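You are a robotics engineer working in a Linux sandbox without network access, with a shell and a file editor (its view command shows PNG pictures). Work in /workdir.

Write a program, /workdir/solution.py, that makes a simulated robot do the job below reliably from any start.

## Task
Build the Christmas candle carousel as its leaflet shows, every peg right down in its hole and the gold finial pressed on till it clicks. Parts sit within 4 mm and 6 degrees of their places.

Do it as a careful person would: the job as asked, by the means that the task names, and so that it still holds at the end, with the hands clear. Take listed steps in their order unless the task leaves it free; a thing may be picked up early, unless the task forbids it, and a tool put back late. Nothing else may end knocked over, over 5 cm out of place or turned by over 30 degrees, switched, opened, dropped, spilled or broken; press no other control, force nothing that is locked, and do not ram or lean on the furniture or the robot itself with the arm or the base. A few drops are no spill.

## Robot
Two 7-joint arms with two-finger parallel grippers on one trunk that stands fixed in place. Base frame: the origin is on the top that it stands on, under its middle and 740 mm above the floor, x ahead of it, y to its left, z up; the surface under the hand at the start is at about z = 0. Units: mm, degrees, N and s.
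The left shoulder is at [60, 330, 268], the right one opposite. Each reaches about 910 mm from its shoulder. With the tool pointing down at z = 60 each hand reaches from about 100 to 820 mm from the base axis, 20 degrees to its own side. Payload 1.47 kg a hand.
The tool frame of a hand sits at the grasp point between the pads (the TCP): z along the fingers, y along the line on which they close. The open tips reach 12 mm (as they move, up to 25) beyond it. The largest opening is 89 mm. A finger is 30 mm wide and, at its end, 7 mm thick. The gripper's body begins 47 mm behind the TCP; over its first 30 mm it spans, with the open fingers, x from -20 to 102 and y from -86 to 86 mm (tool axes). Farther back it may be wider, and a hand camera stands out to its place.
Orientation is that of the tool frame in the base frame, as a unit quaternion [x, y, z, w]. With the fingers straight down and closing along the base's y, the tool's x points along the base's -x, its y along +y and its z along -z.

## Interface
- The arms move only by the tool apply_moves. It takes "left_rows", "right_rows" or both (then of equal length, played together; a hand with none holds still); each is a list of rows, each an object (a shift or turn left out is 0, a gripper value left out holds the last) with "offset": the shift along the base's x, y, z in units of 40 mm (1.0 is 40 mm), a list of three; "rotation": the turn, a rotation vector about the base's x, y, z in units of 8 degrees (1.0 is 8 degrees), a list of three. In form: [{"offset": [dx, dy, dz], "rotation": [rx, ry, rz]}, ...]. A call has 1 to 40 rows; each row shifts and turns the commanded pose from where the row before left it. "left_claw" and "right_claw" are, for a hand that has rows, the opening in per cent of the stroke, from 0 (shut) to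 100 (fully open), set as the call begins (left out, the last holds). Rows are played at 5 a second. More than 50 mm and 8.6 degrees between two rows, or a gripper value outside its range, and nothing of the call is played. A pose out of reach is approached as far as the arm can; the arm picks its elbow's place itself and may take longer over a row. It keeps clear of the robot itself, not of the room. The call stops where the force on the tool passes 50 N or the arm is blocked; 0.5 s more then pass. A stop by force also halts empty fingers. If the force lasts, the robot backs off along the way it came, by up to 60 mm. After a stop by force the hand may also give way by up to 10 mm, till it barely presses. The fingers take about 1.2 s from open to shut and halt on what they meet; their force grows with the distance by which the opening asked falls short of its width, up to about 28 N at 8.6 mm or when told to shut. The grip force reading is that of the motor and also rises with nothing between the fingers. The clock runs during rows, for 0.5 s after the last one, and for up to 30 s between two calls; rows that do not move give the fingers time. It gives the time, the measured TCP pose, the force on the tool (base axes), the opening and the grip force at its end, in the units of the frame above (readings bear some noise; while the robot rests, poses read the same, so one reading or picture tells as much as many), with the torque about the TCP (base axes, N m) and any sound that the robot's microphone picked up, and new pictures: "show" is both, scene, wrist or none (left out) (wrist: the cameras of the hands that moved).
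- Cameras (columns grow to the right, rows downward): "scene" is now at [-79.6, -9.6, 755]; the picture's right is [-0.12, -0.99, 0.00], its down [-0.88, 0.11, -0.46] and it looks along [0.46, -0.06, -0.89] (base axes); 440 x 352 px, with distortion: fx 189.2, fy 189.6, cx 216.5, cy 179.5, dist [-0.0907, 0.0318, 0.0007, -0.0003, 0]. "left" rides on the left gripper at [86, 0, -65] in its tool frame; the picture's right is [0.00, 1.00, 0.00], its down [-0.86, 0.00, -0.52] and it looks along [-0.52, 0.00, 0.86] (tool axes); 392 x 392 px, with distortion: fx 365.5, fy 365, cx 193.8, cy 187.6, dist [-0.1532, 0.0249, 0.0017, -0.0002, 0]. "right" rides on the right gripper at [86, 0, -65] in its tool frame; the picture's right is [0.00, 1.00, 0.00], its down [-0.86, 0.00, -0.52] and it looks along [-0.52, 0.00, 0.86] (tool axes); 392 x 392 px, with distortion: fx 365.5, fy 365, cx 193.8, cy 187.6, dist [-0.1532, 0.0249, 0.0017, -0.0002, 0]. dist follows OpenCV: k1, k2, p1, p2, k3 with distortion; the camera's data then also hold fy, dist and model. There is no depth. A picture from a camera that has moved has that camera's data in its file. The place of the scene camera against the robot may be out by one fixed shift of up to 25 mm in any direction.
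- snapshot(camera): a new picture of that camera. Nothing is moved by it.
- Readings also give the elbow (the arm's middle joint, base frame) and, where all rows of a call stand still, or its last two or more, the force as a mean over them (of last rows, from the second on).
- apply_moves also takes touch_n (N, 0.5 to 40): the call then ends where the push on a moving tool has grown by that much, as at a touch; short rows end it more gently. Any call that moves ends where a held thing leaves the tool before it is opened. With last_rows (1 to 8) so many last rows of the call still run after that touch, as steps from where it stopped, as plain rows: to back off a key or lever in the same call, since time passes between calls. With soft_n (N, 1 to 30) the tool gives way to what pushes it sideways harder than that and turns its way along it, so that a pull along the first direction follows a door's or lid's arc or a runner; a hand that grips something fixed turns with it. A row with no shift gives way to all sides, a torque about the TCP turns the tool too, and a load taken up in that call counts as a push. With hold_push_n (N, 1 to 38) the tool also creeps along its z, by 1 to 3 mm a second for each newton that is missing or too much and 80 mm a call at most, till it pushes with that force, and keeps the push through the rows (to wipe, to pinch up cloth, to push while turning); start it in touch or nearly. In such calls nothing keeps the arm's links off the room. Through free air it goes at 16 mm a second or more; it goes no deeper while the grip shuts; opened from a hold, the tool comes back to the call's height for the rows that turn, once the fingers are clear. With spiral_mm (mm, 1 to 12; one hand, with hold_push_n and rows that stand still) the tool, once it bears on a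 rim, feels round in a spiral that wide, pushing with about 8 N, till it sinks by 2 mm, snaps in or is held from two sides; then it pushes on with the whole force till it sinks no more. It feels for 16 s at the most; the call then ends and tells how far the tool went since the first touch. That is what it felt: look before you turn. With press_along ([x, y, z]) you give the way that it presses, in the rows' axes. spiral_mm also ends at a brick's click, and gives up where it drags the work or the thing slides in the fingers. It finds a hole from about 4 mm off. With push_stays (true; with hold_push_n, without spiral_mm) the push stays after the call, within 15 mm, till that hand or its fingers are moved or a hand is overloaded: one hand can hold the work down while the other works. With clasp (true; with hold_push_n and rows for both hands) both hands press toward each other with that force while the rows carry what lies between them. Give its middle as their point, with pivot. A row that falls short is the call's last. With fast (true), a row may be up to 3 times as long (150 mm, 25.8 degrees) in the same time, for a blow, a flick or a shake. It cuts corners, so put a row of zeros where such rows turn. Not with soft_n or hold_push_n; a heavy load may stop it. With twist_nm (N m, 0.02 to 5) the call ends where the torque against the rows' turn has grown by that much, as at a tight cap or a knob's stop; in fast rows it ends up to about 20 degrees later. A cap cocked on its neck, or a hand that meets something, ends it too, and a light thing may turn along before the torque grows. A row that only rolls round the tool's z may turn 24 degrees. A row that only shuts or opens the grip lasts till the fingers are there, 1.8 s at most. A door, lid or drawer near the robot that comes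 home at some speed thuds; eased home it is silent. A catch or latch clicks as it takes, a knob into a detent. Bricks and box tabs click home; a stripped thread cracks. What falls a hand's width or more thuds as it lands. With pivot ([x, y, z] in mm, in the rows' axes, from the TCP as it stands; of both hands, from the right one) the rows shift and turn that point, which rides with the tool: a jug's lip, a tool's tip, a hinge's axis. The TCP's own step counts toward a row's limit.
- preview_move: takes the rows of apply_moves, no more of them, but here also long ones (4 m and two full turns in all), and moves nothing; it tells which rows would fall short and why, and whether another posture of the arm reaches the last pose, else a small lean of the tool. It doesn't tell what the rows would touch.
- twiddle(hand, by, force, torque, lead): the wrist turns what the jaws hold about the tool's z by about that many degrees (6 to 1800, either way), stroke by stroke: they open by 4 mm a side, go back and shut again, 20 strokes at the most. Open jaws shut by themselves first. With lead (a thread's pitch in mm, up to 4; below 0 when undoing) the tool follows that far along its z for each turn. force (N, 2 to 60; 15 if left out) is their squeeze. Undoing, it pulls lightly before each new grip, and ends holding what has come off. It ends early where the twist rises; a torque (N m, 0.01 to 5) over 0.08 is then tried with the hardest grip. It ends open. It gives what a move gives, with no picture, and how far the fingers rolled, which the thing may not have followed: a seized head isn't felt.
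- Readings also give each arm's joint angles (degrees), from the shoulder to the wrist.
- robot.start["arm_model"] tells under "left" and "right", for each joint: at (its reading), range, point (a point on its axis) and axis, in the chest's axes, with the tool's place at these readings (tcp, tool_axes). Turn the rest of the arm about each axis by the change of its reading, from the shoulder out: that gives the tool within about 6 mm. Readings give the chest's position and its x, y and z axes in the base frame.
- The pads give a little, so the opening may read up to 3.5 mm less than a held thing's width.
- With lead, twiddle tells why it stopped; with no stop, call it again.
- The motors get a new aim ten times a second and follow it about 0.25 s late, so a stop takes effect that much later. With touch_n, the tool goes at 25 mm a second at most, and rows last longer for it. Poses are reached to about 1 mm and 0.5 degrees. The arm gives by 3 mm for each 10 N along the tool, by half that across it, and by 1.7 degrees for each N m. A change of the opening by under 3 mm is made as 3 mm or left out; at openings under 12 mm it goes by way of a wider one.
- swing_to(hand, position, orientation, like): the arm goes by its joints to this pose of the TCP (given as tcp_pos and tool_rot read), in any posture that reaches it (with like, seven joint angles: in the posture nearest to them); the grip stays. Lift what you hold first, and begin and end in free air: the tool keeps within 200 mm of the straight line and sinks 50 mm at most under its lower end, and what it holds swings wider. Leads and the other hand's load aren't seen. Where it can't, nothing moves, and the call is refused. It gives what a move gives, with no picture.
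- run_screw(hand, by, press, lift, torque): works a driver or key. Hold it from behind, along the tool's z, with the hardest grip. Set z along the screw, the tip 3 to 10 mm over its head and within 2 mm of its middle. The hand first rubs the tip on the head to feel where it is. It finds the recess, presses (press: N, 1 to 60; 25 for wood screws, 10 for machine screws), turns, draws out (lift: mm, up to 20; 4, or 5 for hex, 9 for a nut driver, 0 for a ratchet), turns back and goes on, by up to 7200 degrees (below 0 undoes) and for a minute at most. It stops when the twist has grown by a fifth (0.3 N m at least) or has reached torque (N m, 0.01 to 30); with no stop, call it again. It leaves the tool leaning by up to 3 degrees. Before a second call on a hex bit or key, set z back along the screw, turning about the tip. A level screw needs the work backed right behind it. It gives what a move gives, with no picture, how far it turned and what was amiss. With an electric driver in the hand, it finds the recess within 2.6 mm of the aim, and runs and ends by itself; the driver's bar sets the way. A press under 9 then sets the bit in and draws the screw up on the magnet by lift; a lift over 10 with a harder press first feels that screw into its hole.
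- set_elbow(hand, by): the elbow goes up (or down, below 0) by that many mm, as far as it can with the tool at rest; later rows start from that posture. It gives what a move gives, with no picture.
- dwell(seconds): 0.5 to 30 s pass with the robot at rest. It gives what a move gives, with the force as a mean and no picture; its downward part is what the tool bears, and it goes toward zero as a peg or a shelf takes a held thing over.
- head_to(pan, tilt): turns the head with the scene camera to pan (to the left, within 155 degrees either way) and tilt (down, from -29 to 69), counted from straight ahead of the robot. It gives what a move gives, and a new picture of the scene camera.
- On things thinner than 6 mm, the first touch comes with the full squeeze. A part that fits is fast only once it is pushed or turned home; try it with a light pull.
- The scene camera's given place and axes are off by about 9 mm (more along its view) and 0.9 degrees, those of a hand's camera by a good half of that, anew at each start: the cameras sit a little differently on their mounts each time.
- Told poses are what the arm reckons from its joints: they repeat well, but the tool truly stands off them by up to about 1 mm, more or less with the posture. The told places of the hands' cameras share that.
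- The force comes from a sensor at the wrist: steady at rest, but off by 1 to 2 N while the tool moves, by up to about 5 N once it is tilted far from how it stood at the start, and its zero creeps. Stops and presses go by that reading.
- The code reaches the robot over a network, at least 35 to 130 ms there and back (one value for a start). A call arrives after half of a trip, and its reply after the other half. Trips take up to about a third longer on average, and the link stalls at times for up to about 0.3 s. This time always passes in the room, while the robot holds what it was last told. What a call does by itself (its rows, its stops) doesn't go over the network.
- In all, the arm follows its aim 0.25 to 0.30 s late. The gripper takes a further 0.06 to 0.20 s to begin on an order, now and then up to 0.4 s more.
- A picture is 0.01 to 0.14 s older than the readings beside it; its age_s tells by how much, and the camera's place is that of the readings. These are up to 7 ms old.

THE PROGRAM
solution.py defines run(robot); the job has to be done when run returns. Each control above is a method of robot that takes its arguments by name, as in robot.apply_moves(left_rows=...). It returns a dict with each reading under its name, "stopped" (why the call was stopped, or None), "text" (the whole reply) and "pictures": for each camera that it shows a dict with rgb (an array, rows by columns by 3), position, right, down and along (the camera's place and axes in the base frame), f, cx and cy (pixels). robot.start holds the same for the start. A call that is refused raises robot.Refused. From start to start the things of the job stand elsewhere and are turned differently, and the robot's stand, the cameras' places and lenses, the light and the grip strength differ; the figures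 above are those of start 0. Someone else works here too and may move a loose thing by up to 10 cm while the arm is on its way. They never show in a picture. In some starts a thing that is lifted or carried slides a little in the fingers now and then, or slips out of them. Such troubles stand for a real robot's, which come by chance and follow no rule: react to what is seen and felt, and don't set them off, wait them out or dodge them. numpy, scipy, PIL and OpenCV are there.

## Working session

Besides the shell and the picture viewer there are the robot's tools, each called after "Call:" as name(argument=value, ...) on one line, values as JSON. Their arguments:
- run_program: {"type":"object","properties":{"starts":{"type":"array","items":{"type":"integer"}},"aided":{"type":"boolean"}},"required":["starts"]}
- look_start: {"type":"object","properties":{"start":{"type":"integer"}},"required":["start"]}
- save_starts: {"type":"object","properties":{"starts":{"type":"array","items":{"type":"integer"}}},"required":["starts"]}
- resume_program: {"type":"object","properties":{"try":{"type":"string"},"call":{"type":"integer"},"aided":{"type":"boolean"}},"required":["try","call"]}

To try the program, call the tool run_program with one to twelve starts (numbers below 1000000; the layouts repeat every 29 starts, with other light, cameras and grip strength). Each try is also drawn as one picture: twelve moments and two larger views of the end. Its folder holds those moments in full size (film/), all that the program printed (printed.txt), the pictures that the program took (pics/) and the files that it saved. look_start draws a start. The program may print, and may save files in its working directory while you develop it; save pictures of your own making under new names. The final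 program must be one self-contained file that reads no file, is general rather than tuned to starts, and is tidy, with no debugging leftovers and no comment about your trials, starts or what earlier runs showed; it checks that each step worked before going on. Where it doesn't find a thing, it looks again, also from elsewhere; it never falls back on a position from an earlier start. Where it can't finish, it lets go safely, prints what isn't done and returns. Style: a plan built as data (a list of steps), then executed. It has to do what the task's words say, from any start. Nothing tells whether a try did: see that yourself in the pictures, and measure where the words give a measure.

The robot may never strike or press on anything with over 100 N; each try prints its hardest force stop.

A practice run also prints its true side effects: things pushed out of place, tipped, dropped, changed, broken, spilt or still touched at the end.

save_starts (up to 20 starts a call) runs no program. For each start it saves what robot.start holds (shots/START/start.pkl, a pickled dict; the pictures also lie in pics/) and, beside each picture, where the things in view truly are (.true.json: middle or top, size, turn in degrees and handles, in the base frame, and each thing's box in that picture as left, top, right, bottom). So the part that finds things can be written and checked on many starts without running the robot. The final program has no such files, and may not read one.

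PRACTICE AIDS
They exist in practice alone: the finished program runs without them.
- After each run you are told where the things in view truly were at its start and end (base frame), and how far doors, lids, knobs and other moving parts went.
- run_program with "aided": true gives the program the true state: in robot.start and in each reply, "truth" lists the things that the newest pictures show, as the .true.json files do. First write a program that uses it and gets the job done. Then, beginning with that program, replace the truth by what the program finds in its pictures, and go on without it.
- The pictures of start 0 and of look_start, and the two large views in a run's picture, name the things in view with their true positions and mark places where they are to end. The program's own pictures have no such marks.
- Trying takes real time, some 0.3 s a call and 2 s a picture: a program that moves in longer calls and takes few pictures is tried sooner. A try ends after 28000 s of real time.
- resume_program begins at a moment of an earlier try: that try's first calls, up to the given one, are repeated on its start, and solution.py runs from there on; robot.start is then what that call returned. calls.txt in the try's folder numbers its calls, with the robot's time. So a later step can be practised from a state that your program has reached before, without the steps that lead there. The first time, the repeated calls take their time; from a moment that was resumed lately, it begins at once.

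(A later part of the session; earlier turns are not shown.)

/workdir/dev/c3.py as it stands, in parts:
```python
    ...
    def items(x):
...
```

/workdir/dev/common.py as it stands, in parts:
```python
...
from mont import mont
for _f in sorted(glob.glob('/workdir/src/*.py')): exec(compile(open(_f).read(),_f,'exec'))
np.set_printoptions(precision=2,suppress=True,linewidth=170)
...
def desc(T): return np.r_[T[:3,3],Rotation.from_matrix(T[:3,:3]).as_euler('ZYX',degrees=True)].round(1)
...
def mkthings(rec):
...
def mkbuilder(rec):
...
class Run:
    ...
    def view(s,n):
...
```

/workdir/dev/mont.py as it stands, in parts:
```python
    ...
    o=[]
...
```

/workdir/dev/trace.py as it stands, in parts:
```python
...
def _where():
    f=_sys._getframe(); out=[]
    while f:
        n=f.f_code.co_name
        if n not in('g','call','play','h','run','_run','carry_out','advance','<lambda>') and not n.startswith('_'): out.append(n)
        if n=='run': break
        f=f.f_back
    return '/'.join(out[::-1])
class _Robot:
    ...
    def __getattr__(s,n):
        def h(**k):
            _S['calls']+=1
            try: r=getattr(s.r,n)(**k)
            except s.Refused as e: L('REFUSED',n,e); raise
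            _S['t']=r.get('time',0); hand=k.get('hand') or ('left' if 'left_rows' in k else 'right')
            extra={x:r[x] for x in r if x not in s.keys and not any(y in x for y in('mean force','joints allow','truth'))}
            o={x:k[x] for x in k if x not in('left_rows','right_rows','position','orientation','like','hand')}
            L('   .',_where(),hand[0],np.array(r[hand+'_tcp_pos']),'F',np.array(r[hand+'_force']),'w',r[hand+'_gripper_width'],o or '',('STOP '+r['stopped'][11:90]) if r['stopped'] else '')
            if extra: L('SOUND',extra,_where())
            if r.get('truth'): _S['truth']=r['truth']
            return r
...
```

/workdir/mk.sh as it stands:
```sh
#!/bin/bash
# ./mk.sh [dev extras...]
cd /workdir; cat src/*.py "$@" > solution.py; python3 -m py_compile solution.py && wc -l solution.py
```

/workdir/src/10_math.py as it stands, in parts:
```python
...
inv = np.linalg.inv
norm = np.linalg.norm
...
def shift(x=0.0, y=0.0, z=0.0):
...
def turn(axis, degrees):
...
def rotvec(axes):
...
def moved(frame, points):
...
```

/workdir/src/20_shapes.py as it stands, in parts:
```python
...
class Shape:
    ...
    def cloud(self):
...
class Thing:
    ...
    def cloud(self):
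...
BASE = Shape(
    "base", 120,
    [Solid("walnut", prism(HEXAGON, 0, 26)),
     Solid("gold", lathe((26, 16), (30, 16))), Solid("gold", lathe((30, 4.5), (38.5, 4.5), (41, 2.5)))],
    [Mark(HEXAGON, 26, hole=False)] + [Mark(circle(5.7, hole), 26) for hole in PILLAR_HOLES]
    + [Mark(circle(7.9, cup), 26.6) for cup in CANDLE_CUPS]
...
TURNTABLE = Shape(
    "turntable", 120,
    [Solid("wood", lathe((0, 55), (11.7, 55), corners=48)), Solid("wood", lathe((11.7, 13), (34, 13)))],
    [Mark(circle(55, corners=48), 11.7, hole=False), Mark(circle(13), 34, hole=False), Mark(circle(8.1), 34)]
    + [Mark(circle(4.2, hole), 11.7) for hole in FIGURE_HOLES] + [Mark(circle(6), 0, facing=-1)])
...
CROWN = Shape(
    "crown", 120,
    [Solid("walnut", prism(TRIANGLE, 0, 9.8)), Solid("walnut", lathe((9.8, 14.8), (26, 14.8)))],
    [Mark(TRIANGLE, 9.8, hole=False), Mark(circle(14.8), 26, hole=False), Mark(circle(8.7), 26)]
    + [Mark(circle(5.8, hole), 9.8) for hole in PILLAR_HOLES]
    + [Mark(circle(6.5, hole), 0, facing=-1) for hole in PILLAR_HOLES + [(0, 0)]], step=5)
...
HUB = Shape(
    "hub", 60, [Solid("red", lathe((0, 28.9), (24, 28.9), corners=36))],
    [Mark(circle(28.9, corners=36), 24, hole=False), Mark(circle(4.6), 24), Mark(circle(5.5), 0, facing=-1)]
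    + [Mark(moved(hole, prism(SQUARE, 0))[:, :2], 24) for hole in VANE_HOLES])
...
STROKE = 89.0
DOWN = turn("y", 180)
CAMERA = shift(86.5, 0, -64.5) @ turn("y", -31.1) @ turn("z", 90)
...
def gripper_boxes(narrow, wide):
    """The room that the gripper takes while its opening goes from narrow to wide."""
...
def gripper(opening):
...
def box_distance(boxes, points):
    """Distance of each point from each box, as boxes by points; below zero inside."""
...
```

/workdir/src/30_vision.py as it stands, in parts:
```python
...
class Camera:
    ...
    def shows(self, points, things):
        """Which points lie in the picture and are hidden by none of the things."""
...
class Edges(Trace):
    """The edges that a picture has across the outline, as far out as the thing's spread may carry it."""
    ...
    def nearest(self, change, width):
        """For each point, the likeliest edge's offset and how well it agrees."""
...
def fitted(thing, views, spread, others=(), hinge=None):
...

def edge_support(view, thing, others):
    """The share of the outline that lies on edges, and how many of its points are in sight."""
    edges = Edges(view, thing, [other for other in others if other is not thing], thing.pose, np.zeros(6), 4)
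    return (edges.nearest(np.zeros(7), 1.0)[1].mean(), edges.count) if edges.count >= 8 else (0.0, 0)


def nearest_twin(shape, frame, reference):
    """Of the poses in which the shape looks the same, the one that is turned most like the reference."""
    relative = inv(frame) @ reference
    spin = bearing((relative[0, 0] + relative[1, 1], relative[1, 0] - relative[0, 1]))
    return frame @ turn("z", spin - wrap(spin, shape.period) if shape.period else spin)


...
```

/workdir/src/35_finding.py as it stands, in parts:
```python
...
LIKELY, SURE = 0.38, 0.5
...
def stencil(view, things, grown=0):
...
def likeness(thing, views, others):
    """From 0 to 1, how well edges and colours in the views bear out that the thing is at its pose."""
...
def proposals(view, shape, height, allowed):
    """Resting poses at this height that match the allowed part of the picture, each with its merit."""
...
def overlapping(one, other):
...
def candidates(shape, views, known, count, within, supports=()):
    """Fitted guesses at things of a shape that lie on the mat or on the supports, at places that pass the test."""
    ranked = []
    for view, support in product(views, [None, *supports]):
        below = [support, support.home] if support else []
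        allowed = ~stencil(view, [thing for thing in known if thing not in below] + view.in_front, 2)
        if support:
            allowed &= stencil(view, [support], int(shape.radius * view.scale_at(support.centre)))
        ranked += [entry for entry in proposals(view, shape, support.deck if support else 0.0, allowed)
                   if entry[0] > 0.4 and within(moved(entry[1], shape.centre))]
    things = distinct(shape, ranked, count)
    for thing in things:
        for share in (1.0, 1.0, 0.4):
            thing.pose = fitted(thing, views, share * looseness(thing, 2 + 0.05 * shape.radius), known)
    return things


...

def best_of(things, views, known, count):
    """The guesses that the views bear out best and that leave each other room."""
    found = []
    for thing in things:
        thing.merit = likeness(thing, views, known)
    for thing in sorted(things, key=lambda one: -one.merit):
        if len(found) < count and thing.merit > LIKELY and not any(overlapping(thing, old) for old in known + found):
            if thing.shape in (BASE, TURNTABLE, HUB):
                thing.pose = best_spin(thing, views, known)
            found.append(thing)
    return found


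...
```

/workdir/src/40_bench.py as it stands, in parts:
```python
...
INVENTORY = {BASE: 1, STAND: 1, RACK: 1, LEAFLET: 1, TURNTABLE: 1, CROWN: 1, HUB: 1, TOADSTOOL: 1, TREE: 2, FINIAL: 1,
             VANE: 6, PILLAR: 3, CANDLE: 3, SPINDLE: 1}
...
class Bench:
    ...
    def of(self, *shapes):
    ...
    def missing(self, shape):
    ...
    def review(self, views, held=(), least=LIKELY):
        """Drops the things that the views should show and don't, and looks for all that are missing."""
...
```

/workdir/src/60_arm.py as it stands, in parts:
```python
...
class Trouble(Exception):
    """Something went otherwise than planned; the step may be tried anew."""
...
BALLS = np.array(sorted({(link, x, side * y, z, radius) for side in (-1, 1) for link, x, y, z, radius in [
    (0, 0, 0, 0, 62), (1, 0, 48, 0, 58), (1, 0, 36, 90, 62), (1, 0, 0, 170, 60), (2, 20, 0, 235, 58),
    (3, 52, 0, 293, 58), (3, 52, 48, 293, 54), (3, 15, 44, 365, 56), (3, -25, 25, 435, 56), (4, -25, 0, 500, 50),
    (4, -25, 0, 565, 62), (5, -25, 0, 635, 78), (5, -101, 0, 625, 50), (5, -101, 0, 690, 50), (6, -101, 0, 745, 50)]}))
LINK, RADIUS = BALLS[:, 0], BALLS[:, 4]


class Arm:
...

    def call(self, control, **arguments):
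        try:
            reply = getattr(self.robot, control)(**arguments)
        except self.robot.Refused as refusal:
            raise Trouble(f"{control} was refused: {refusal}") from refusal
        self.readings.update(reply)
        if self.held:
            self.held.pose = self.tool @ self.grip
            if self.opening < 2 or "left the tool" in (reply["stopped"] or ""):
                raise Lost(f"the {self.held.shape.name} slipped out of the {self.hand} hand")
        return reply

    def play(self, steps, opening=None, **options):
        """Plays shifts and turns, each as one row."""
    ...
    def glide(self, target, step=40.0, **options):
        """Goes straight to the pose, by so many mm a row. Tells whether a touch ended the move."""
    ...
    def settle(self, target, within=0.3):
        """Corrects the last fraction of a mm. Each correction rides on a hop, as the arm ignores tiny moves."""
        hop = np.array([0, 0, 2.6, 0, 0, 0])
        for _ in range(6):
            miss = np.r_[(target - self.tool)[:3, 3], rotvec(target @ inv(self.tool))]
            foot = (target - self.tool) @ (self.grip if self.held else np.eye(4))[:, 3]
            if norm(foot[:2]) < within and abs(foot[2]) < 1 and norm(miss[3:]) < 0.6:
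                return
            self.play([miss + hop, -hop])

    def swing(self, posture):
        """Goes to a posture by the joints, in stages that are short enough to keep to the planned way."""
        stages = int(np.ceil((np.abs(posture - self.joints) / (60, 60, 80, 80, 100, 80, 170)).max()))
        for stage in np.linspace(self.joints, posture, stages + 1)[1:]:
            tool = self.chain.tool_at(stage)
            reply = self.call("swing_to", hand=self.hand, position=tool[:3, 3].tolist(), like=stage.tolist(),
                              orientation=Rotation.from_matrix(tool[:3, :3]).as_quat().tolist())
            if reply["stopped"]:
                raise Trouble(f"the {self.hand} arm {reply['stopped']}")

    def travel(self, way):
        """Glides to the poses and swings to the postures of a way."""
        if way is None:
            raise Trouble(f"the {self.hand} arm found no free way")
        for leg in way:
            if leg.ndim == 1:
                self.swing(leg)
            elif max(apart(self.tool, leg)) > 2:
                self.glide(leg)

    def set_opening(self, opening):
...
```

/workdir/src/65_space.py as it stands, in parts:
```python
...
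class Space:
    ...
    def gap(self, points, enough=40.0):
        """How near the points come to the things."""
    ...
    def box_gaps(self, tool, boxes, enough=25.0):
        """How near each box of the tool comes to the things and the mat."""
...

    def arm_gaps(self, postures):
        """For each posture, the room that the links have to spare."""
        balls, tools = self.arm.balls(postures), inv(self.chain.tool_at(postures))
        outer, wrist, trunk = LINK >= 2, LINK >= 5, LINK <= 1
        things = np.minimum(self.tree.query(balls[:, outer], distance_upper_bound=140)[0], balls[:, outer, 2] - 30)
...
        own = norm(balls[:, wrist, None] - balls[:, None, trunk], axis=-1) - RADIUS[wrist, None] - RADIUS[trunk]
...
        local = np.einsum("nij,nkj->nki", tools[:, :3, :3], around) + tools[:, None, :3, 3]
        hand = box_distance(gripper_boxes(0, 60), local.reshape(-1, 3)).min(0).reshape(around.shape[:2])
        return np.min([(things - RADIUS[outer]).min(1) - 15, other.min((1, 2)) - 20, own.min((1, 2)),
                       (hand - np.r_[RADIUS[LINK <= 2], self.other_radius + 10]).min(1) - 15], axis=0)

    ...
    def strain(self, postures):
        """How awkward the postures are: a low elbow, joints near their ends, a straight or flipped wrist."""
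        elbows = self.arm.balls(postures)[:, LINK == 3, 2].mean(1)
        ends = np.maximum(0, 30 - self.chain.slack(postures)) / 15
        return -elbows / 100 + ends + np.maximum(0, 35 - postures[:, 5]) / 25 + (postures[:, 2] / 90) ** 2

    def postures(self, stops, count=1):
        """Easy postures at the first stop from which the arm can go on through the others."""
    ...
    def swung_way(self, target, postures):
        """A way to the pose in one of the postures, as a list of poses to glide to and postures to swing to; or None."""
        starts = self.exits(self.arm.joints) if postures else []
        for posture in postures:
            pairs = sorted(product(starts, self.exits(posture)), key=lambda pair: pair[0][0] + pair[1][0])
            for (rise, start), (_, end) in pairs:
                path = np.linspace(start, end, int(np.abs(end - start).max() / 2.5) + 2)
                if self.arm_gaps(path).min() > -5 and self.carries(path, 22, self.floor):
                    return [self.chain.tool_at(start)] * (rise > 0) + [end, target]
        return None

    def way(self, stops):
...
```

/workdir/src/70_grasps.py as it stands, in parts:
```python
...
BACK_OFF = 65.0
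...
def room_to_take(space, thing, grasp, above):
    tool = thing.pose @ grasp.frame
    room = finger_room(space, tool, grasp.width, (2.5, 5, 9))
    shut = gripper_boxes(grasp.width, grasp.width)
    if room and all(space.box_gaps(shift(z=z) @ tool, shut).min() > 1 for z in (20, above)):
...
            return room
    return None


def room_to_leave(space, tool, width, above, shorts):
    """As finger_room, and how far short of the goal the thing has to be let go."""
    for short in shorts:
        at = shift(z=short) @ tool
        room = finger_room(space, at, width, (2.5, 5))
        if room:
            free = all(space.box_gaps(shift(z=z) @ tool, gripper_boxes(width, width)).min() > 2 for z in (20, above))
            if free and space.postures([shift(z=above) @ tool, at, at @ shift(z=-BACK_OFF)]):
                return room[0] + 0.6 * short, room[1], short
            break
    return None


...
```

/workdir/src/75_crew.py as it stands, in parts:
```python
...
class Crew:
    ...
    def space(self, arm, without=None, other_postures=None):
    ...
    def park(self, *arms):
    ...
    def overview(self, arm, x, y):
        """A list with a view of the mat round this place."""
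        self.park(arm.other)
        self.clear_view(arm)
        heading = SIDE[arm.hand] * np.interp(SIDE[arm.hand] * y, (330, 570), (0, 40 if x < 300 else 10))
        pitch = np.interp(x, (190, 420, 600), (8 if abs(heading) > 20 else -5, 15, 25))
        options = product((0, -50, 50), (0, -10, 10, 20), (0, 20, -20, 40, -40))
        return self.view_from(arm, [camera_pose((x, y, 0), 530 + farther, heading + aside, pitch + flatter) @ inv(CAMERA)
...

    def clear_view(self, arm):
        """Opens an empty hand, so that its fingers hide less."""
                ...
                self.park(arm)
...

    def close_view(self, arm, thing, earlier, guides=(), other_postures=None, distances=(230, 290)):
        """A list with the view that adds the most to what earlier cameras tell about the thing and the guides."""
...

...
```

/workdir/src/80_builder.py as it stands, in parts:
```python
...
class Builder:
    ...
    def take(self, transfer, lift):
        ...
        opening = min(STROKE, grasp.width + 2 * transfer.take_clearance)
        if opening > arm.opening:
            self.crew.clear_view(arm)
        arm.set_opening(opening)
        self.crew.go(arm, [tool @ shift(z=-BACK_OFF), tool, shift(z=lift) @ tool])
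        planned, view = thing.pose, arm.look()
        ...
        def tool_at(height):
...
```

Call:
run_program(starts=[3], aided=true)

```text
start 3: the program ran to its end; ended at 89 s after 55 calls; force stops 0; side effects: none; picture: runs/012_start3/film.png
truly, at the start (base frame, mm): carousel base middle [316.0, -43.0, 21.0], turned -89.0 degrees; round turntable middle [269.0, 200.0, 17.0], turned -87.0 degrees; toadstool middle [486.0, -128.0, 25.0], turned 99.0 degrees; fir tree middle [183.0, -198.0, 32.0], turned -12.0 degrees; fir tree middle [492.0, -324.0, 32.0], turned -48.0 degrees; turned pillar middle [265.0, -209.0, 79.0], turned -88.0 degrees; turned pillar middle [335.0, -206.0, 79.0], turned -88.0 degrees; turned pillar middle [405.0, -203.0, 79.0], turned -88.0 degrees; candle middle [397.0, -256.0, 46.0], turned -88.0 degrees; candle middle [447.0, -254.0, 46.0], turned -88.0 degrees; candle middle [497.0, -252.0, 46.0], turned -88.0 degrees; three-cornered crown middle [357.0, -406.0, 13.0], turned -78.0 degrees; long spindle middle [475.0, -200.0, 95.0], turned -88.0 degrees; fan hub middle [252.0, 319.0, 12.0], turned 75.0 degrees; fan vane middle [208.0, 448.0, 8.0], turned -59.0 degrees; fan vane middle [457.0, 454.0, 8.0], turned 70.0 degrees
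truly, at the end (base frame, mm): carousel base middle [316.0, -43.0, 21.0], turned -89.0 degrees; round turntable middle [269.0, 200.0, 17.0], turned -87.0 degrees; toadstool middle [486.0, -128.0, 25.0], turned 99.0 degrees; fir tree middle [183.0, -198.0, 32.0], turned -12.0 degrees; fir tree middle [492.0, -324.0, 32.0], turned -48.0 degrees; turned pillar middle [265.0, -209.0, 79.0], turned -88.0 degrees; turned pillar middle [335.0, -206.0, 79.0], turned -88.0 degrees; turned pillar middle [405.0, -203.0, 79.0], turned -88.0 degrees; candle middle [397.0, -256.0, 46.0], turned -88.0 degrees; candle middle [447.0, -254.0, 46.0], turned -88.0 degrees; candle middle [497.0, -252.0, 46.0], turned -88.0 degrees; three-cornered crown middle [357.0, -406.0, 13.0], turned -78.0 degrees; long spindle middle [475.0, -200.0, 95.0], turned -88.0 degrees; fan hub middle [252.0, 319.0, 12.0], turned 75.0 degrees; fan vane middle [457.0, 454.0, 8.0], turned 70.0 degrees; fan vane middle [410.0, 295.0, 28.0], turned 2.0 degrees
ok [316. -43. 200.] [-2.  0.  2. -0.  0.  0. -0.] 17.1 None
ok [316. -43. 120.] [ 0. -0. -0.  0.  0. -0. -0.] 19.9 None
ok [316. -43. 100.] [ 2.  0. -2. -0.  1.  0. -1.] 22.4 None
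ok [316. -43.  90.] [ 0.  0. -0.  0.  0. -0. -0.] 24.9 None
ok [316. -43.  80.] [-1. -0.  1.  0. -0.  0.  0.] 27.3 None
ok [316. -43.  70.] [-3.  0.  3.  0. -1. -0.  0.] 29.9 None
ok [316. -43.  62.] [ 1.  0. -1.  0.  0. -0. -0.] 32.6 None
ok [316. -43.  57.] [-2.  0.  2. -0. -1. -0.  0.] 35.4 None
ok [150. 100. 120.] [ 1. -0. -1.  0. -1. -0.  0.] 41.4 None
ok [150. 100.  70.] [-2.  0.  2. -0.  2.  0. -2.] 43.6 None
ok [150. 100.  50.] [-2.  0.  3. -0.  2.  0. -1.] 46.2 None
ok [150. 100.  40.] [ 0. -0. -0.  0. -0.  0.  0.] 48.9 None
ok [150. 100.  30.] [-3.  0.  3.  0.  2. -0. -2.] 51.7 None
ok [150. 100.  22.] [-3.  0.  4.  0.  3. -0. -2.] 54.8 None
ok [150. 100.  17.] [-3.  0.  4.  0.  3. -0. -2.] 57.8 None
ok [316. -43. 300.] [-1.  0.  1. -0.  0.  0. -0.] 61.4 None
ok [ 183. -198.  330.] [ 0. -0.  0. -0. -0.  0.  0.] 64.1 None
ok [ 183. -198.  280.] [-0.  0.  1. -0. -0.  0.  0.] 65.2 None
no [ 183. -198.  240.] : it found no way there; nothing moved
no [ 183. -198.  210.] : it found no way there; nothing moved
no [ 183. -198.  194.] : it found no way there; nothing moved
no [ 183. -198.  170.] : it found no way there; nothing moved
ok [ 183. -198.  330.] [-0. -0.  0.  0. -0. -0.  0.] 66.6 None
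ok [316. -43. 300.] [-4.  0.  3.  0.  1.  0. -0.] 69.3 None
ok [316. -43. 134.] [-1.  0.  1.  0. -0. -0.  0.] 70.7 None
no [ 183. -198.  194.] : it found no way there; nothing moved
no [ 183. -198.  240.] : it found no way there; nothing moved
ok [ 183. -198.  300.] [ 1. -0. -1.  0.  0. -0. -0.] 73.6 None
ok [262. 355. 176.] [ 0.  0.  0. -0. -0.  0.  1.] 86.5 None
ok [497. 229. 285.] [-0. -0.  0.  0.  0. -0. -0.] 88.9 None
```

```bash
cd /workdir/dev; cat > t2.py <<'EOF'
from common import *
def comps(s,postures):
    self=s
    balls, tools = self.arm.balls(postures), inv(self.chain.tool_at(postures))
    outer, wrist, trunk = LINK >= 2, LINK >= 5, LINK <= 1
    things = np.minimum(self.tree.query(balls[:, outer], distance_upper_bound=140)[0], balls[:, outer, 2] - 30)
    other = norm(balls[:, :, None] - self.other_balls, axis=-1) - RADIUS[:, None] - self.other_radius
    own = norm(balls[:, wrist, None] - balls[:, None, trunk], axis=-1) - RADIUS[wrist, None] - RADIUS[trunk]
    around = np.concatenate([balls[:, LINK <= 2], np.tile(self.other_balls, (len(balls), 1, 1))], axis=1)
    local = np.einsum("nij,nkj->nki", tools[:, :3, :3], around) + tools[:, None, :3, 3]
    hand = box_distance(gripper_boxes(0, 89), local.reshape(-1, 3)).min(0).reshape(around.shape[:2])- np.r_[RADIUS[LINK <= 2], self.other_radius]
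    n=(LINK<=2).sum()
    return np.array([(things - RADIUS[outer]).min(1), other.min((1, 2)), own.min((1, 2)),hand[:,:n].min(1),hand[:,n:].min(1)]).T
if __name__=='__main__':
    R=Run('011_start3'); b=mkbuilder(R.states[-1]); a=b.crew.arms[0]; s=b.crew.space(a)
    for z in (330,280,240,210,194,170,104):
        q=s.postures([shift(183,-198,z)@turn('z',-151)@DOWN])[0]; print(z,q,comps(s,q[None]))
    for st,p in ((1,(264.5,355.4)),(2,(210.8,321.5))):
        b=mkbuilder(Run(f'011_start{st}').states[-1]); a=b.crew.arms[0]; s=b.crew.space(a)
        for yaw in range(0,360,90):
            T=shift(*p,105)@turn('z',yaw)@DOWN; Q=a.chain.postures(T); Q=Q[(Q[:,5]>0)&(abs(Q[:,2])<110)]
            if len(Q):
                g=s.arm_gaps(Q); q=Q[g.argmax()]; print(st,yaw,len(Q),q,comps(s,q[None]))
            else: print(st,yaw,'none')
EOF
python3 t2.py
```

```text
330 [ 59.98  13.66  19.99  84.01  -4.66  83.15 109.  ] [[387.38  33.15 313.77 332.85  57.45]]
280 [ 59.9   13.33  19.39  92.57  -4.55  74.88 109.  ] [[337.38  42.14 301.22 346.35  51.01]]
240 [ 81.38  13.51  -5.06  98.1    1.27  68.45 105.  ] [[297.38  42.84 292.2  356.37  39.88]]
210 [ 80.92  14.65  -4.51 101.54   1.27  63.86 105.  ] [[267.38  38.31 286.22 364.32  33.12]]
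194 [ 80.65  15.43  -4.19 103.15   1.27  61.46 105.  ] [[251.38  38.3  283.33 366.88  29.7 ]]
170 [ 80.24  16.84  -3.72 105.3    1.27  57.9  105.  ] [[227.38  30.34 279.41 369.58  29.  ]]
104 [ 79.22  22.04  -2.56 109.51   1.28  48.48 105.  ] [[ 72.67  27.22 271.4  377.4   29.45]]
1 0 53 [-18.05 -50.61  14.65 176.67  14.02  53.83 163.  ] [[ 57.13 313.29  16.28  52.43 527.4 ]]
1 90 59 [  62.23 -110.75  -66.08  168.86  -70.44  114.89  -39.  ] [[ 59.19 452.24  18.97  45.88 502.56]]
1 180 59 [  62.21 -110.77  -66.07  168.87  -70.43  114.9    51.  ] [[ 59.13 452.23  18.88  66.2  527.41]]
1 270 59 [  62.2  -110.67  -66.07  168.88  -70.4   114.81  141.  ] [[ 59.59 452.22  18.85  45.89 548.22]]
2 0 8 [ -50.44 -114.76   59.55  178.49   60.17  115.53  131.  ] [[  7.86 280.1  -24.55  -8.44 479.45]]
2 90 8 [ -50.45 -114.77   59.56  178.48   60.18  115.54 -139.  ] [[  7.84 280.06 -24.52   4.3  454.56]]
2 180 8 [ -50.45 -114.73   59.56  178.48   60.18  115.5   -49.  ] [[  7.87 280.01 -24.51  18.21 479.45]]
2 270 8 [ -50.44 -114.72   59.55  178.49   60.17  115.48   41.  ] [[  7.89 280.05 -24.54   4.31 503.2 ]]
```

```bash
cd /workdir/dev; cat > t3.py <<'EOF'
from common import *
for st in (3,2):
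    R=Run(f'011_start{st}'); T=mkthings(R.states[0])
    for n in range(1,19):
        v=R.view(n); out=[]
        for t in T:
            if t.shape in (BASE,TURNTABLE,HUB,CROWN) and v.shows(t.cloud[::20],[]).mean()>.6:
                o=[x for x in T if x is not t]
                p=fitted(t,[v],(3,3,.01,.01,.01,1),o); p=fitted(Thing(t.shape,p),[v],(1,1,.01,.01,.01,1),o); out.append(f'{t.shape.name} {(p-t.pose)[:2,3].round(1)} {likeness(Thing(t.shape,p),[v],o):.2f}')
        print(n,v.hand[0],desc(v.tool)[:3],'cam-tool',np.r_[(inv(CAMERA)@inv(v.tool)@v.told)[:3,3],rotvec(inv(CAMERA)@inv(v.tool)@v.told)].round(2),R.looks[n]['pic']['age_s'],*out)
EOF
python3 t3.py
```

```text
1 l [334.4  -0.9 429.8] cam-tool [-0.49  0.14 -0.32 -0.06 -0.1   0.06] 0.054 base [ 0.6 -1.4] 0.92 turntable [ 1.2 -0.4] 0.91
2 l [315.5 -47.4 260. ] cam-tool [-0.39  0.16 -0.16 -0.07  0.    0.  ] 0.041 base [ 0.4 -1.1] 0.92
3 l [315.1 -48.4 259.7] cam-tool [-0.24  0.18 -0.41 -0.02 -0.13  0.03] 0.053 base [ 0.5 -1.4] 0.92 turntable [0.5 0.2] 0.86
4 l [315.4 -48.5 259.4] cam-tool [-0.43  0.19 -0.32 -0.03 -0.04  0.05] 0.033 base [ 0.6 -1.4] 0.91
5 l [ 250.7 -160.2  316.5] cam-tool [-0.21  0.   -0.42 -0.01 -0.03  0.02] 0.034 base [ 0.3 -1.6] 0.85 turntable [0.8 0.6] 0.85
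6 l [348.   66.1 426. ] cam-tool [-0.41  0.14 -0.42 -0.04  0.02  0.03] 0.047 base [ 0.3 -0.2] 0.90 turntable [0.8 0.4] 0.92 hub [1.  0.5] 0.85
7 l [268.8 129.7 425.4] cam-tool [-0.39 -0.1  -0.13 -0.13 -0.07 -0.03] 0.034 base [-0.5 -2.7] 0.92 turntable [ 0.4 -1.8] 0.89 hub [ 1.  -1.9] 0.81
8 l [348.4 335.4 425.9] cam-tool [-0.34 -0.06 -0.62 -0.14  0.03  0.09] 0.044 turntable [-1.2  0.7] 0.88 hub [-0.8  0.3] 0.84
9 l [174.2 558.5 431.5] cam-tool [-0.55 -0.23 -0.21 -0.06 -0.03  0.12] 0.031 hub [-3.1 -0.6] 0.89
10 r [334.3 -44.2 429.4] cam-tool [ 1.   -0.88  0.7  -0.06  0.01  0.04] 0.023 base [-0.  -0.1] 0.91 turntable [-1.9  0.2] 0.93
11 r [316.5 -44.1 260.4] cam-tool [ 0.88 -0.85  0.61 -0.04  0.01  0.01] 0.053 base [-0.1  0. ] 0.93
12 r [316.4 -44.  260.1] cam-tool [ 1.09 -0.83  0.62 -0.06  0.01  0.05] 0.032 base [-0.2  0. ] 0.92 crown [-0.1 -0.4] 0.82
13 r [316.7 -44.4 259.6] cam-tool [ 0.88 -0.94  0.4   0.04  0.1   0.  ] 0.044 base [ 0.3 -0. ] 0.91
14 r [251.8  68.8 317.7] cam-tool [ 1.33 -0.83  0.64 -0.03 -0.04  0.04] 0.024 base [ 0. -0.] 0.85 crown [ 0.4 -0.3] 0.81
15 r [ 347.6 -122.6  425.3] cam-tool [ 0.95 -0.75  0.43 -0.12  0.   -0.01] 0.046 base [ 0.  -0.4] 0.92
16 r [ 268.2 -129.9  425. ] cam-tool [ 0.88 -0.68  0.55 -0.12  0.08  0.1 ] 0.04 base [-0.2 -0.2] 0.92
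17 r [ 348.1 -370.5  426.3] cam-tool [ 0.94 -0.75  0.82 -0.11  0.01  0.07] 0.03 crown [ 0.1 -0.4] 0.82
18 r [ 175.2 -557.5  431.6] cam-tool [ 0.89 -1.06  0.55 -0.09  0.03 -0.  ] 0.04 crown [-0.1  0.3] 0.86
1 l [333.8  -0.1 429.6] cam-tool [-0.24  0.33 -0.21  0.11  0.02 -0.01] 0.045 base [-1.1 -1. ] 0.91
2 l [314.2 125.3 259.9] cam-tool [-0.8  -0.01 -0.27 -0.01  0.03 -0.09] 0.03 base [-1.4 -1. ] 0.92
3 l [314.5 125.1 260.1] cam-tool [-0.64 -0.04 -0.26 -0.01  0.12  0.08] 0.023 base [-1.4 -0.8] 0.91 turntable [-0.4 -0.3] 0.87
4 l [314.1 125.  259.6] cam-tool [-0.83  0.1  -0.31 -0.17  0.11 -0.04] 0.04 base [-1.3 -0.8] 0.90 turntable [-0.2 -0.3] 0.84
5 l [249.5  13.3 316.1] cam-tool [-0.19  0.19 -0.31  0.1   0.1   0.06] 0.018 base [-1.6 -0.7] 0.83 turntable [-0.4 -0.6] 0.85
6 l [347.7 231.7 425.4] cam-tool [-0.51 -0.15 -0.35  0.05 -0.01 -0.09] 0.028 base [-2.  -2.1] 0.90 turntable [-0.7 -1.3] 0.87
7 l [267.8 130.7 424.8] cam-tool [-0.7   0.32 -0.68  0.05  0.08 -0.03] 0.018 base [-1.1 -2.4] 0.90 turntable [-0.1 -1.9] 0.86
8 l [348.6 492.8 426.2] cam-tool [-0.19  0.07 -0.39 -0.    0.03  0.05] 0.024 turntable [-0.3  0.3] 0.84
9 l [174.5 557.2 431.3] cam-tool [-0.44  0.21 -0.42  0.05  0.08  0.  ] 0.037 turntable [-0.2 -0.1] 0.83 hub [0.  0.1] 0.76
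10 r [334.  122.2 429.5] cam-tool [ 0.85 -0.63  0.45  0.08  0.   -0.06] 0.024 base [-0.1 -0. ] 0.89 turntable [0.5 0.6] 0.86
11 r [310.6 121.3 260.4] cam-tool [ 1.23 -0.88  0.84  0.13  0.07 -0.06] 0.04 base [0.  0.1] 0.92
12 r [312.1 123.  259.8] cam-tool [ 1.   -0.83  0.66 -0.01 -0.05 -0.08] 0.034 base [-0.  -0.1] 0.92
13 r [310.7 122.1 260. ] cam-tool [ 0.84 -0.95  0.66 -0.16 -0.02 -0.06] 0.017 base [-0.1  0. ] 0.91
14 r [246.4 234.9 315.3] cam-tool [ 0.9  -0.59  0.64  0.01 -0.08 -0.08] 0.043 base [ 0.2 -0.2] 0.84
15 r [347.3  42.7 425.8] cam-tool [ 1.35 -0.63  0.77  0.06 -0.01 -0.  ] 0.027 base [0.1 0.6] 0.89
16 r [ 268.5 -129.7  424.4] cam-tool [ 1.05 -0.71  0.42  0.14  0.01  0.06] 0.04 crown [-0.1 -0.5] 0.81
17 r [ 348.1 -207.4  426.6] cam-tool [ 1.31 -0.6   0.55  0.09 -0.01 -0.04] 0.036 crown [0.4 0.3] 0.83
18 l [210.5 323.2 104.6] cam-tool [-0.54 -0.28 -0.44 -0.17  0.1   0.05] 0.038 turntable [-3.4  0.5] 0.78
```

```bash
cd /workdir; cat > dev/ed.py <<'EOF'
import glob
def rep(old,new,count=1):
    hits=[(f,open(f).read()) for f in sorted(glob.glob('/workdir/src/*.py'))+['/workdir/dev/trace.py'] if old in open(f).read()]
    n=sum(s.count(old) for _,s in hits)
    assert n==count or (count is None and n), (n,old)
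    for f,s in hits: open(f,'w').write(s.replace(old,new))
def between(a,b,new):
    hits=[f for f in sorted(glob.glob('/workdir/src/*.py')) if a in open(f).read()]; assert len(hits)==1,(hits,a)
    s=open(hits[0]).read(); assert s.count(a)==1,a; i=s.index(a); j=s.index(b,i+1) if b else len(s); open(hits[0],'w').write(s[:i]+new+s[j:])
EOF
cd dev; python3 - <<'EOF'
from ed import *
between('    def call(self, control','        self.readings.update','''    def call(self, control, **arguments):
        reply = getattr(self.robot, control)(**arguments)
''')
between('    def swing(self','    def travel','''    def swing(self, posture, stride=(70, 60, 80, 80, 100, 80, 170)):
        """Goes to a posture by the joints, in stages that are short enough to keep to the planned way.

        Where a stage is refused, the arm takes shorter ones, and at last feels its way straight on.
        """
        stages = int(np.ceil((np.abs(posture - self.joints) / stride).max()))
        for stage in np.linspace(self.joints, posture, stages + 1)[1:]:
            tool = self.chain.tool_at(stage)
            try:
                stopped = self.call("swing_to", hand=self.hand, position=tool[:3, 3].tolist(), like=stage.tolist(),
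                                    orientation=Rotation.from_matrix(tool[:3, :3]).as_quat().tolist())["stopped"]
            except self.robot.Refused:
                stopped = self.glide(tool, touch_n=7) if stride == SHORT_STRIDE else self.swing(stage, SHORT_STRIDE)
            if stopped:
                raise Trouble(f"the {self.hand} arm was stopped on its way")

''')
rep('LINK, RADIUS = BALLS[:, 0], BALLS[:, 4]\n','LINK, RADIUS = BALLS[:, 0], BALLS[:, 4]\nSHORT_STRIDE = (15, 15, 20, 20, 25, 20, 45)\n')
rep('''    def arm_gaps(self, postures):
        """For each posture, the room that the links have to spare."""''','''    def arm_gaps(self, postures, berth=15):
        """For each posture, the room that the links have to spare, giving the other arm a berth."""''')
rep('other.min((1, 2)) - 20','other.min((1, 2)) - berth')
rep('self.other_radius + 10]','self.other_radius + berth]')
rep('if self.arm_gaps(path).min() > -5 and','if self.arm_gaps(path, 40).min() > -5 and')
rep('''        if space.postures([tool @ shift(z=-BACK_OFF), tool, shift(z=above) @ tool]):
            return room
''','''        for posture in space.postures([tool @ shift(z=-BACK_OFF), tool, shift(z=above) @ tool]):
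            return room[0] + space.strain(posture[None])[0], room[1]
''')
rep('''            free = all(space.box_gaps(shift(z=z) @ tool, gripper_boxes(width, width)).min() > 2 for z in (20, above))
            if free and space.postures([shift(z=above) @ tool, at, at @ shift(z=-BACK_OFF)]):
                return room[0] + 0.6 * short, room[1], short
''','''            if all(space.box_gaps(shift(z=z) @ tool, gripper_boxes(width, width)).min() > 2 for z in (20, above)):
                for posture in space.postures([shift(z=above) @ tool, at, at @ shift(z=-BACK_OFF)]):
                    return room[0] + 0.6 * short + space.strain(posture[None])[0], room[1], short
''')
rep('''        return -elbows / 100 + ends''','''        return np.maximum(0, 540 - elbows) / 100 + ends''')
between('def edge_support','def nearest_twin','''def edge_support(view, thing, others):
    """The share of the outline that lies on edges, give or take a pixel's slip, and how many points are in sight."""
    edges = Edges(view, thing, [other for other in others if other is not thing], thing.pose, np.zeros(6), 5)
    if edges.count < 8:
        return 0.0, 0
    offset, agreement = edges.nearest(np.zeros(7), 1.5)
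    weighted = edges.slope[:, :3].T * agreement * edges.weight
    slip = np.linalg.solve(weighted @ edges.slope[:, :3] + 2 * np.eye(3), weighted @ offset)
    return edges.nearest(np.r_[slip, np.zeros(4)], 1.0)[1].mean(), edges.count


''')
rep('''        ranked += [entry for entry in proposals(view, shape, support.deck if support else 0.0, allowed)
                   if entry[0] > 0.4 and within(moved(entry[1], shape.centre))]
''','''        for merit, frame in proposals(view, shape, support.deck if support else 0.0, allowed):
            centre = moved(frame, shape.centre)
            if merit > 0.4 and within(centre) and (not support or norm((support.cloud - centre)[:, :2], axis=1).min() < 15):
                ranked.append((merit, frame))
''')
rep('''        if len(found) < count and thing.merit > LIKELY and not any(overlapping(thing, old) for old in known + found):
            if thing.shape in''','''        if len(found) == count or thing.merit < LIKELY:
            break
        if not any(overlapping(thing, old) for old in known + found) and not double(thing, found, views):
            if thing.shape in''')
rep('def best_of(','''def double(thing, found, views):
    """Whether the pictures of things already found account for the thing."""
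    masks = [(stencil(view, [thing]) & view.valid, stencil(view, found, 1)) for view in views]
    return sum((new & old).sum() for new, old in masks) > 0.75 * sum(new.sum() for new, _ in masks)


def best_of(''')
between('    def clear_view','    def close_view','''    def open(self, arm, opening=STROKE):
        """Sets the opening of an empty hand, where there is room for it."""
        if not arm.held:
            if opening > arm.opening + 1.5 and self.space(arm).gap(moved(arm.tool, gripper(round(opening)).cloud)) < 12:
                self.park(arm)
            arm.set_opening(opening)

''')
rep('''        if opening > arm.opening:
            self.crew.clear_view(arm)
        arm.set_opening(opening)
''','''        self.crew.open(arm, opening)
''')
rep('clear_view(','open(',None)
rep("'joints allow','truth')","'joints allow','truth','stopped in')")
rep("'advance','<lambda>')","'advance','<lambda>','<genexpr>')")
rep('''        for _ in range(6):
            miss =''','''        for gain in (0.8, 0.5, 0.4):
            miss =''')
rep('self.play([miss + hop, -hop])','self.play([gain * miss + hop, -hop])')
EOF
cat > t4.py <<'EOF'
from common import *
for name in sys.argv[1:]:
    R=Run(name); b=mkbuilder(R.states[0]); V=[R.view(n) for n,r in R.looks.items() if 'overview' in r['where'] and 'first' in r['where']]
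    b.bench.things=b.bench.of(BASE); t0=time.time(); b.bench.review(V); print(name,round(time.time()-t0),[(t.shape.name[:5],round(float(t.merit),2)) for t in b.bench.things],{s.name:b.bench.missing(s) for s in INVENTORY if b.bench.missing(s)})
EOF
export OMP_NUM_THREADS=1; (python3 t4.py 011_start3 011_start4 & python3 t4.py 011_start1 011_start2; wait); cd ..; ./mk.sh dev/trace.py
```

```text
011_start1 43 [('base', 0.89), ('stand', 0.78), ('pilla', 0.91), ('pilla', 0.91), ('pilla', 0.9), ('spind', 0.81), ('candl', 0.73), ('candl', 0.72), ('candl', 0.7), ('vane ', 0.91), ('vane', 0.87), ('vane', 0.85), ('vane', 0.84), ('leafl', 0.76), ('turnt', 0.92), ('crown', 0.85), ('hub', 0.84), ('toads', 0.82), ('fir t', 0.87), ('fir t', 0.74), ('finia', 0.61), ('vane', 0.97), ('vane', 0.94), ('vane', 0.93)] {}
011_start2 41 [('base', 0.89), ('stand', 0.72), ('pilla', 0.86), ('pilla', 0.84), ('pilla', 0.82), ('candl', 0.66), ('spind', 0.63), ('candl', 0.61), ('candl', 0.59), ('vane ', 0.85), ('vane', 0.9), ('vane', 0.82), ('vane', 0.8), ('vane', 0.78), ('leafl', 0.74), ('turnt', 0.83), ('crown', 0.82), ('hub', 0.73), ('toads', 0.84), ('fir t', 0.86), ('fir t', 0.86), ('finia', 0.44), ('vane', 0.91), ('vane', 0.89)] {}
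011_start3 49 [('base', 0.89), ('stand', 0.71), ('pilla', 0.91), ('pilla', 0.9), ('pilla', 0.88), ('spind', 0.79), ('candl', 0.7), ('candl', 0.68), ('candl', 0.61), ('vane ', 0.67), ('vane', 0.82), ('vane', 0.81), ('vane', 0.8), ('vane', 0.8), ('leafl', 0.62), ('turnt', 0.86), ('crown', 0.86), ('hub', 0.7), ('toads', 0.76), ('fir t', 0.9), ('fir t', 0.89), ('finia', 0.57), ('vane', 0.85), ('vane', 0.85)] {}
011_start4 43 [('base', 0.88), ('stand', 0.78), ('pilla', 0.9), ('pilla', 0.89), ('pilla', 0.87), ('spind', 0.77), ('candl', 0.61), ('candl', 0.59), ('candl', 0.59), ('vane ', 0.86), ('vane', 0.85), ('vane', 0.83), ('leafl', 0.73), ('turnt', 0.87), ('crown', 0.81), ('hub', 0.81), ('toads', 0.82), ('fir t', 0.91), ('fir t', 0.89), ('finia', 0.65), ('vane', 0.9), ('vane', 0.88), ('vane', 0.84), ('vane', 0.74)] {}
2003 solution.py
```

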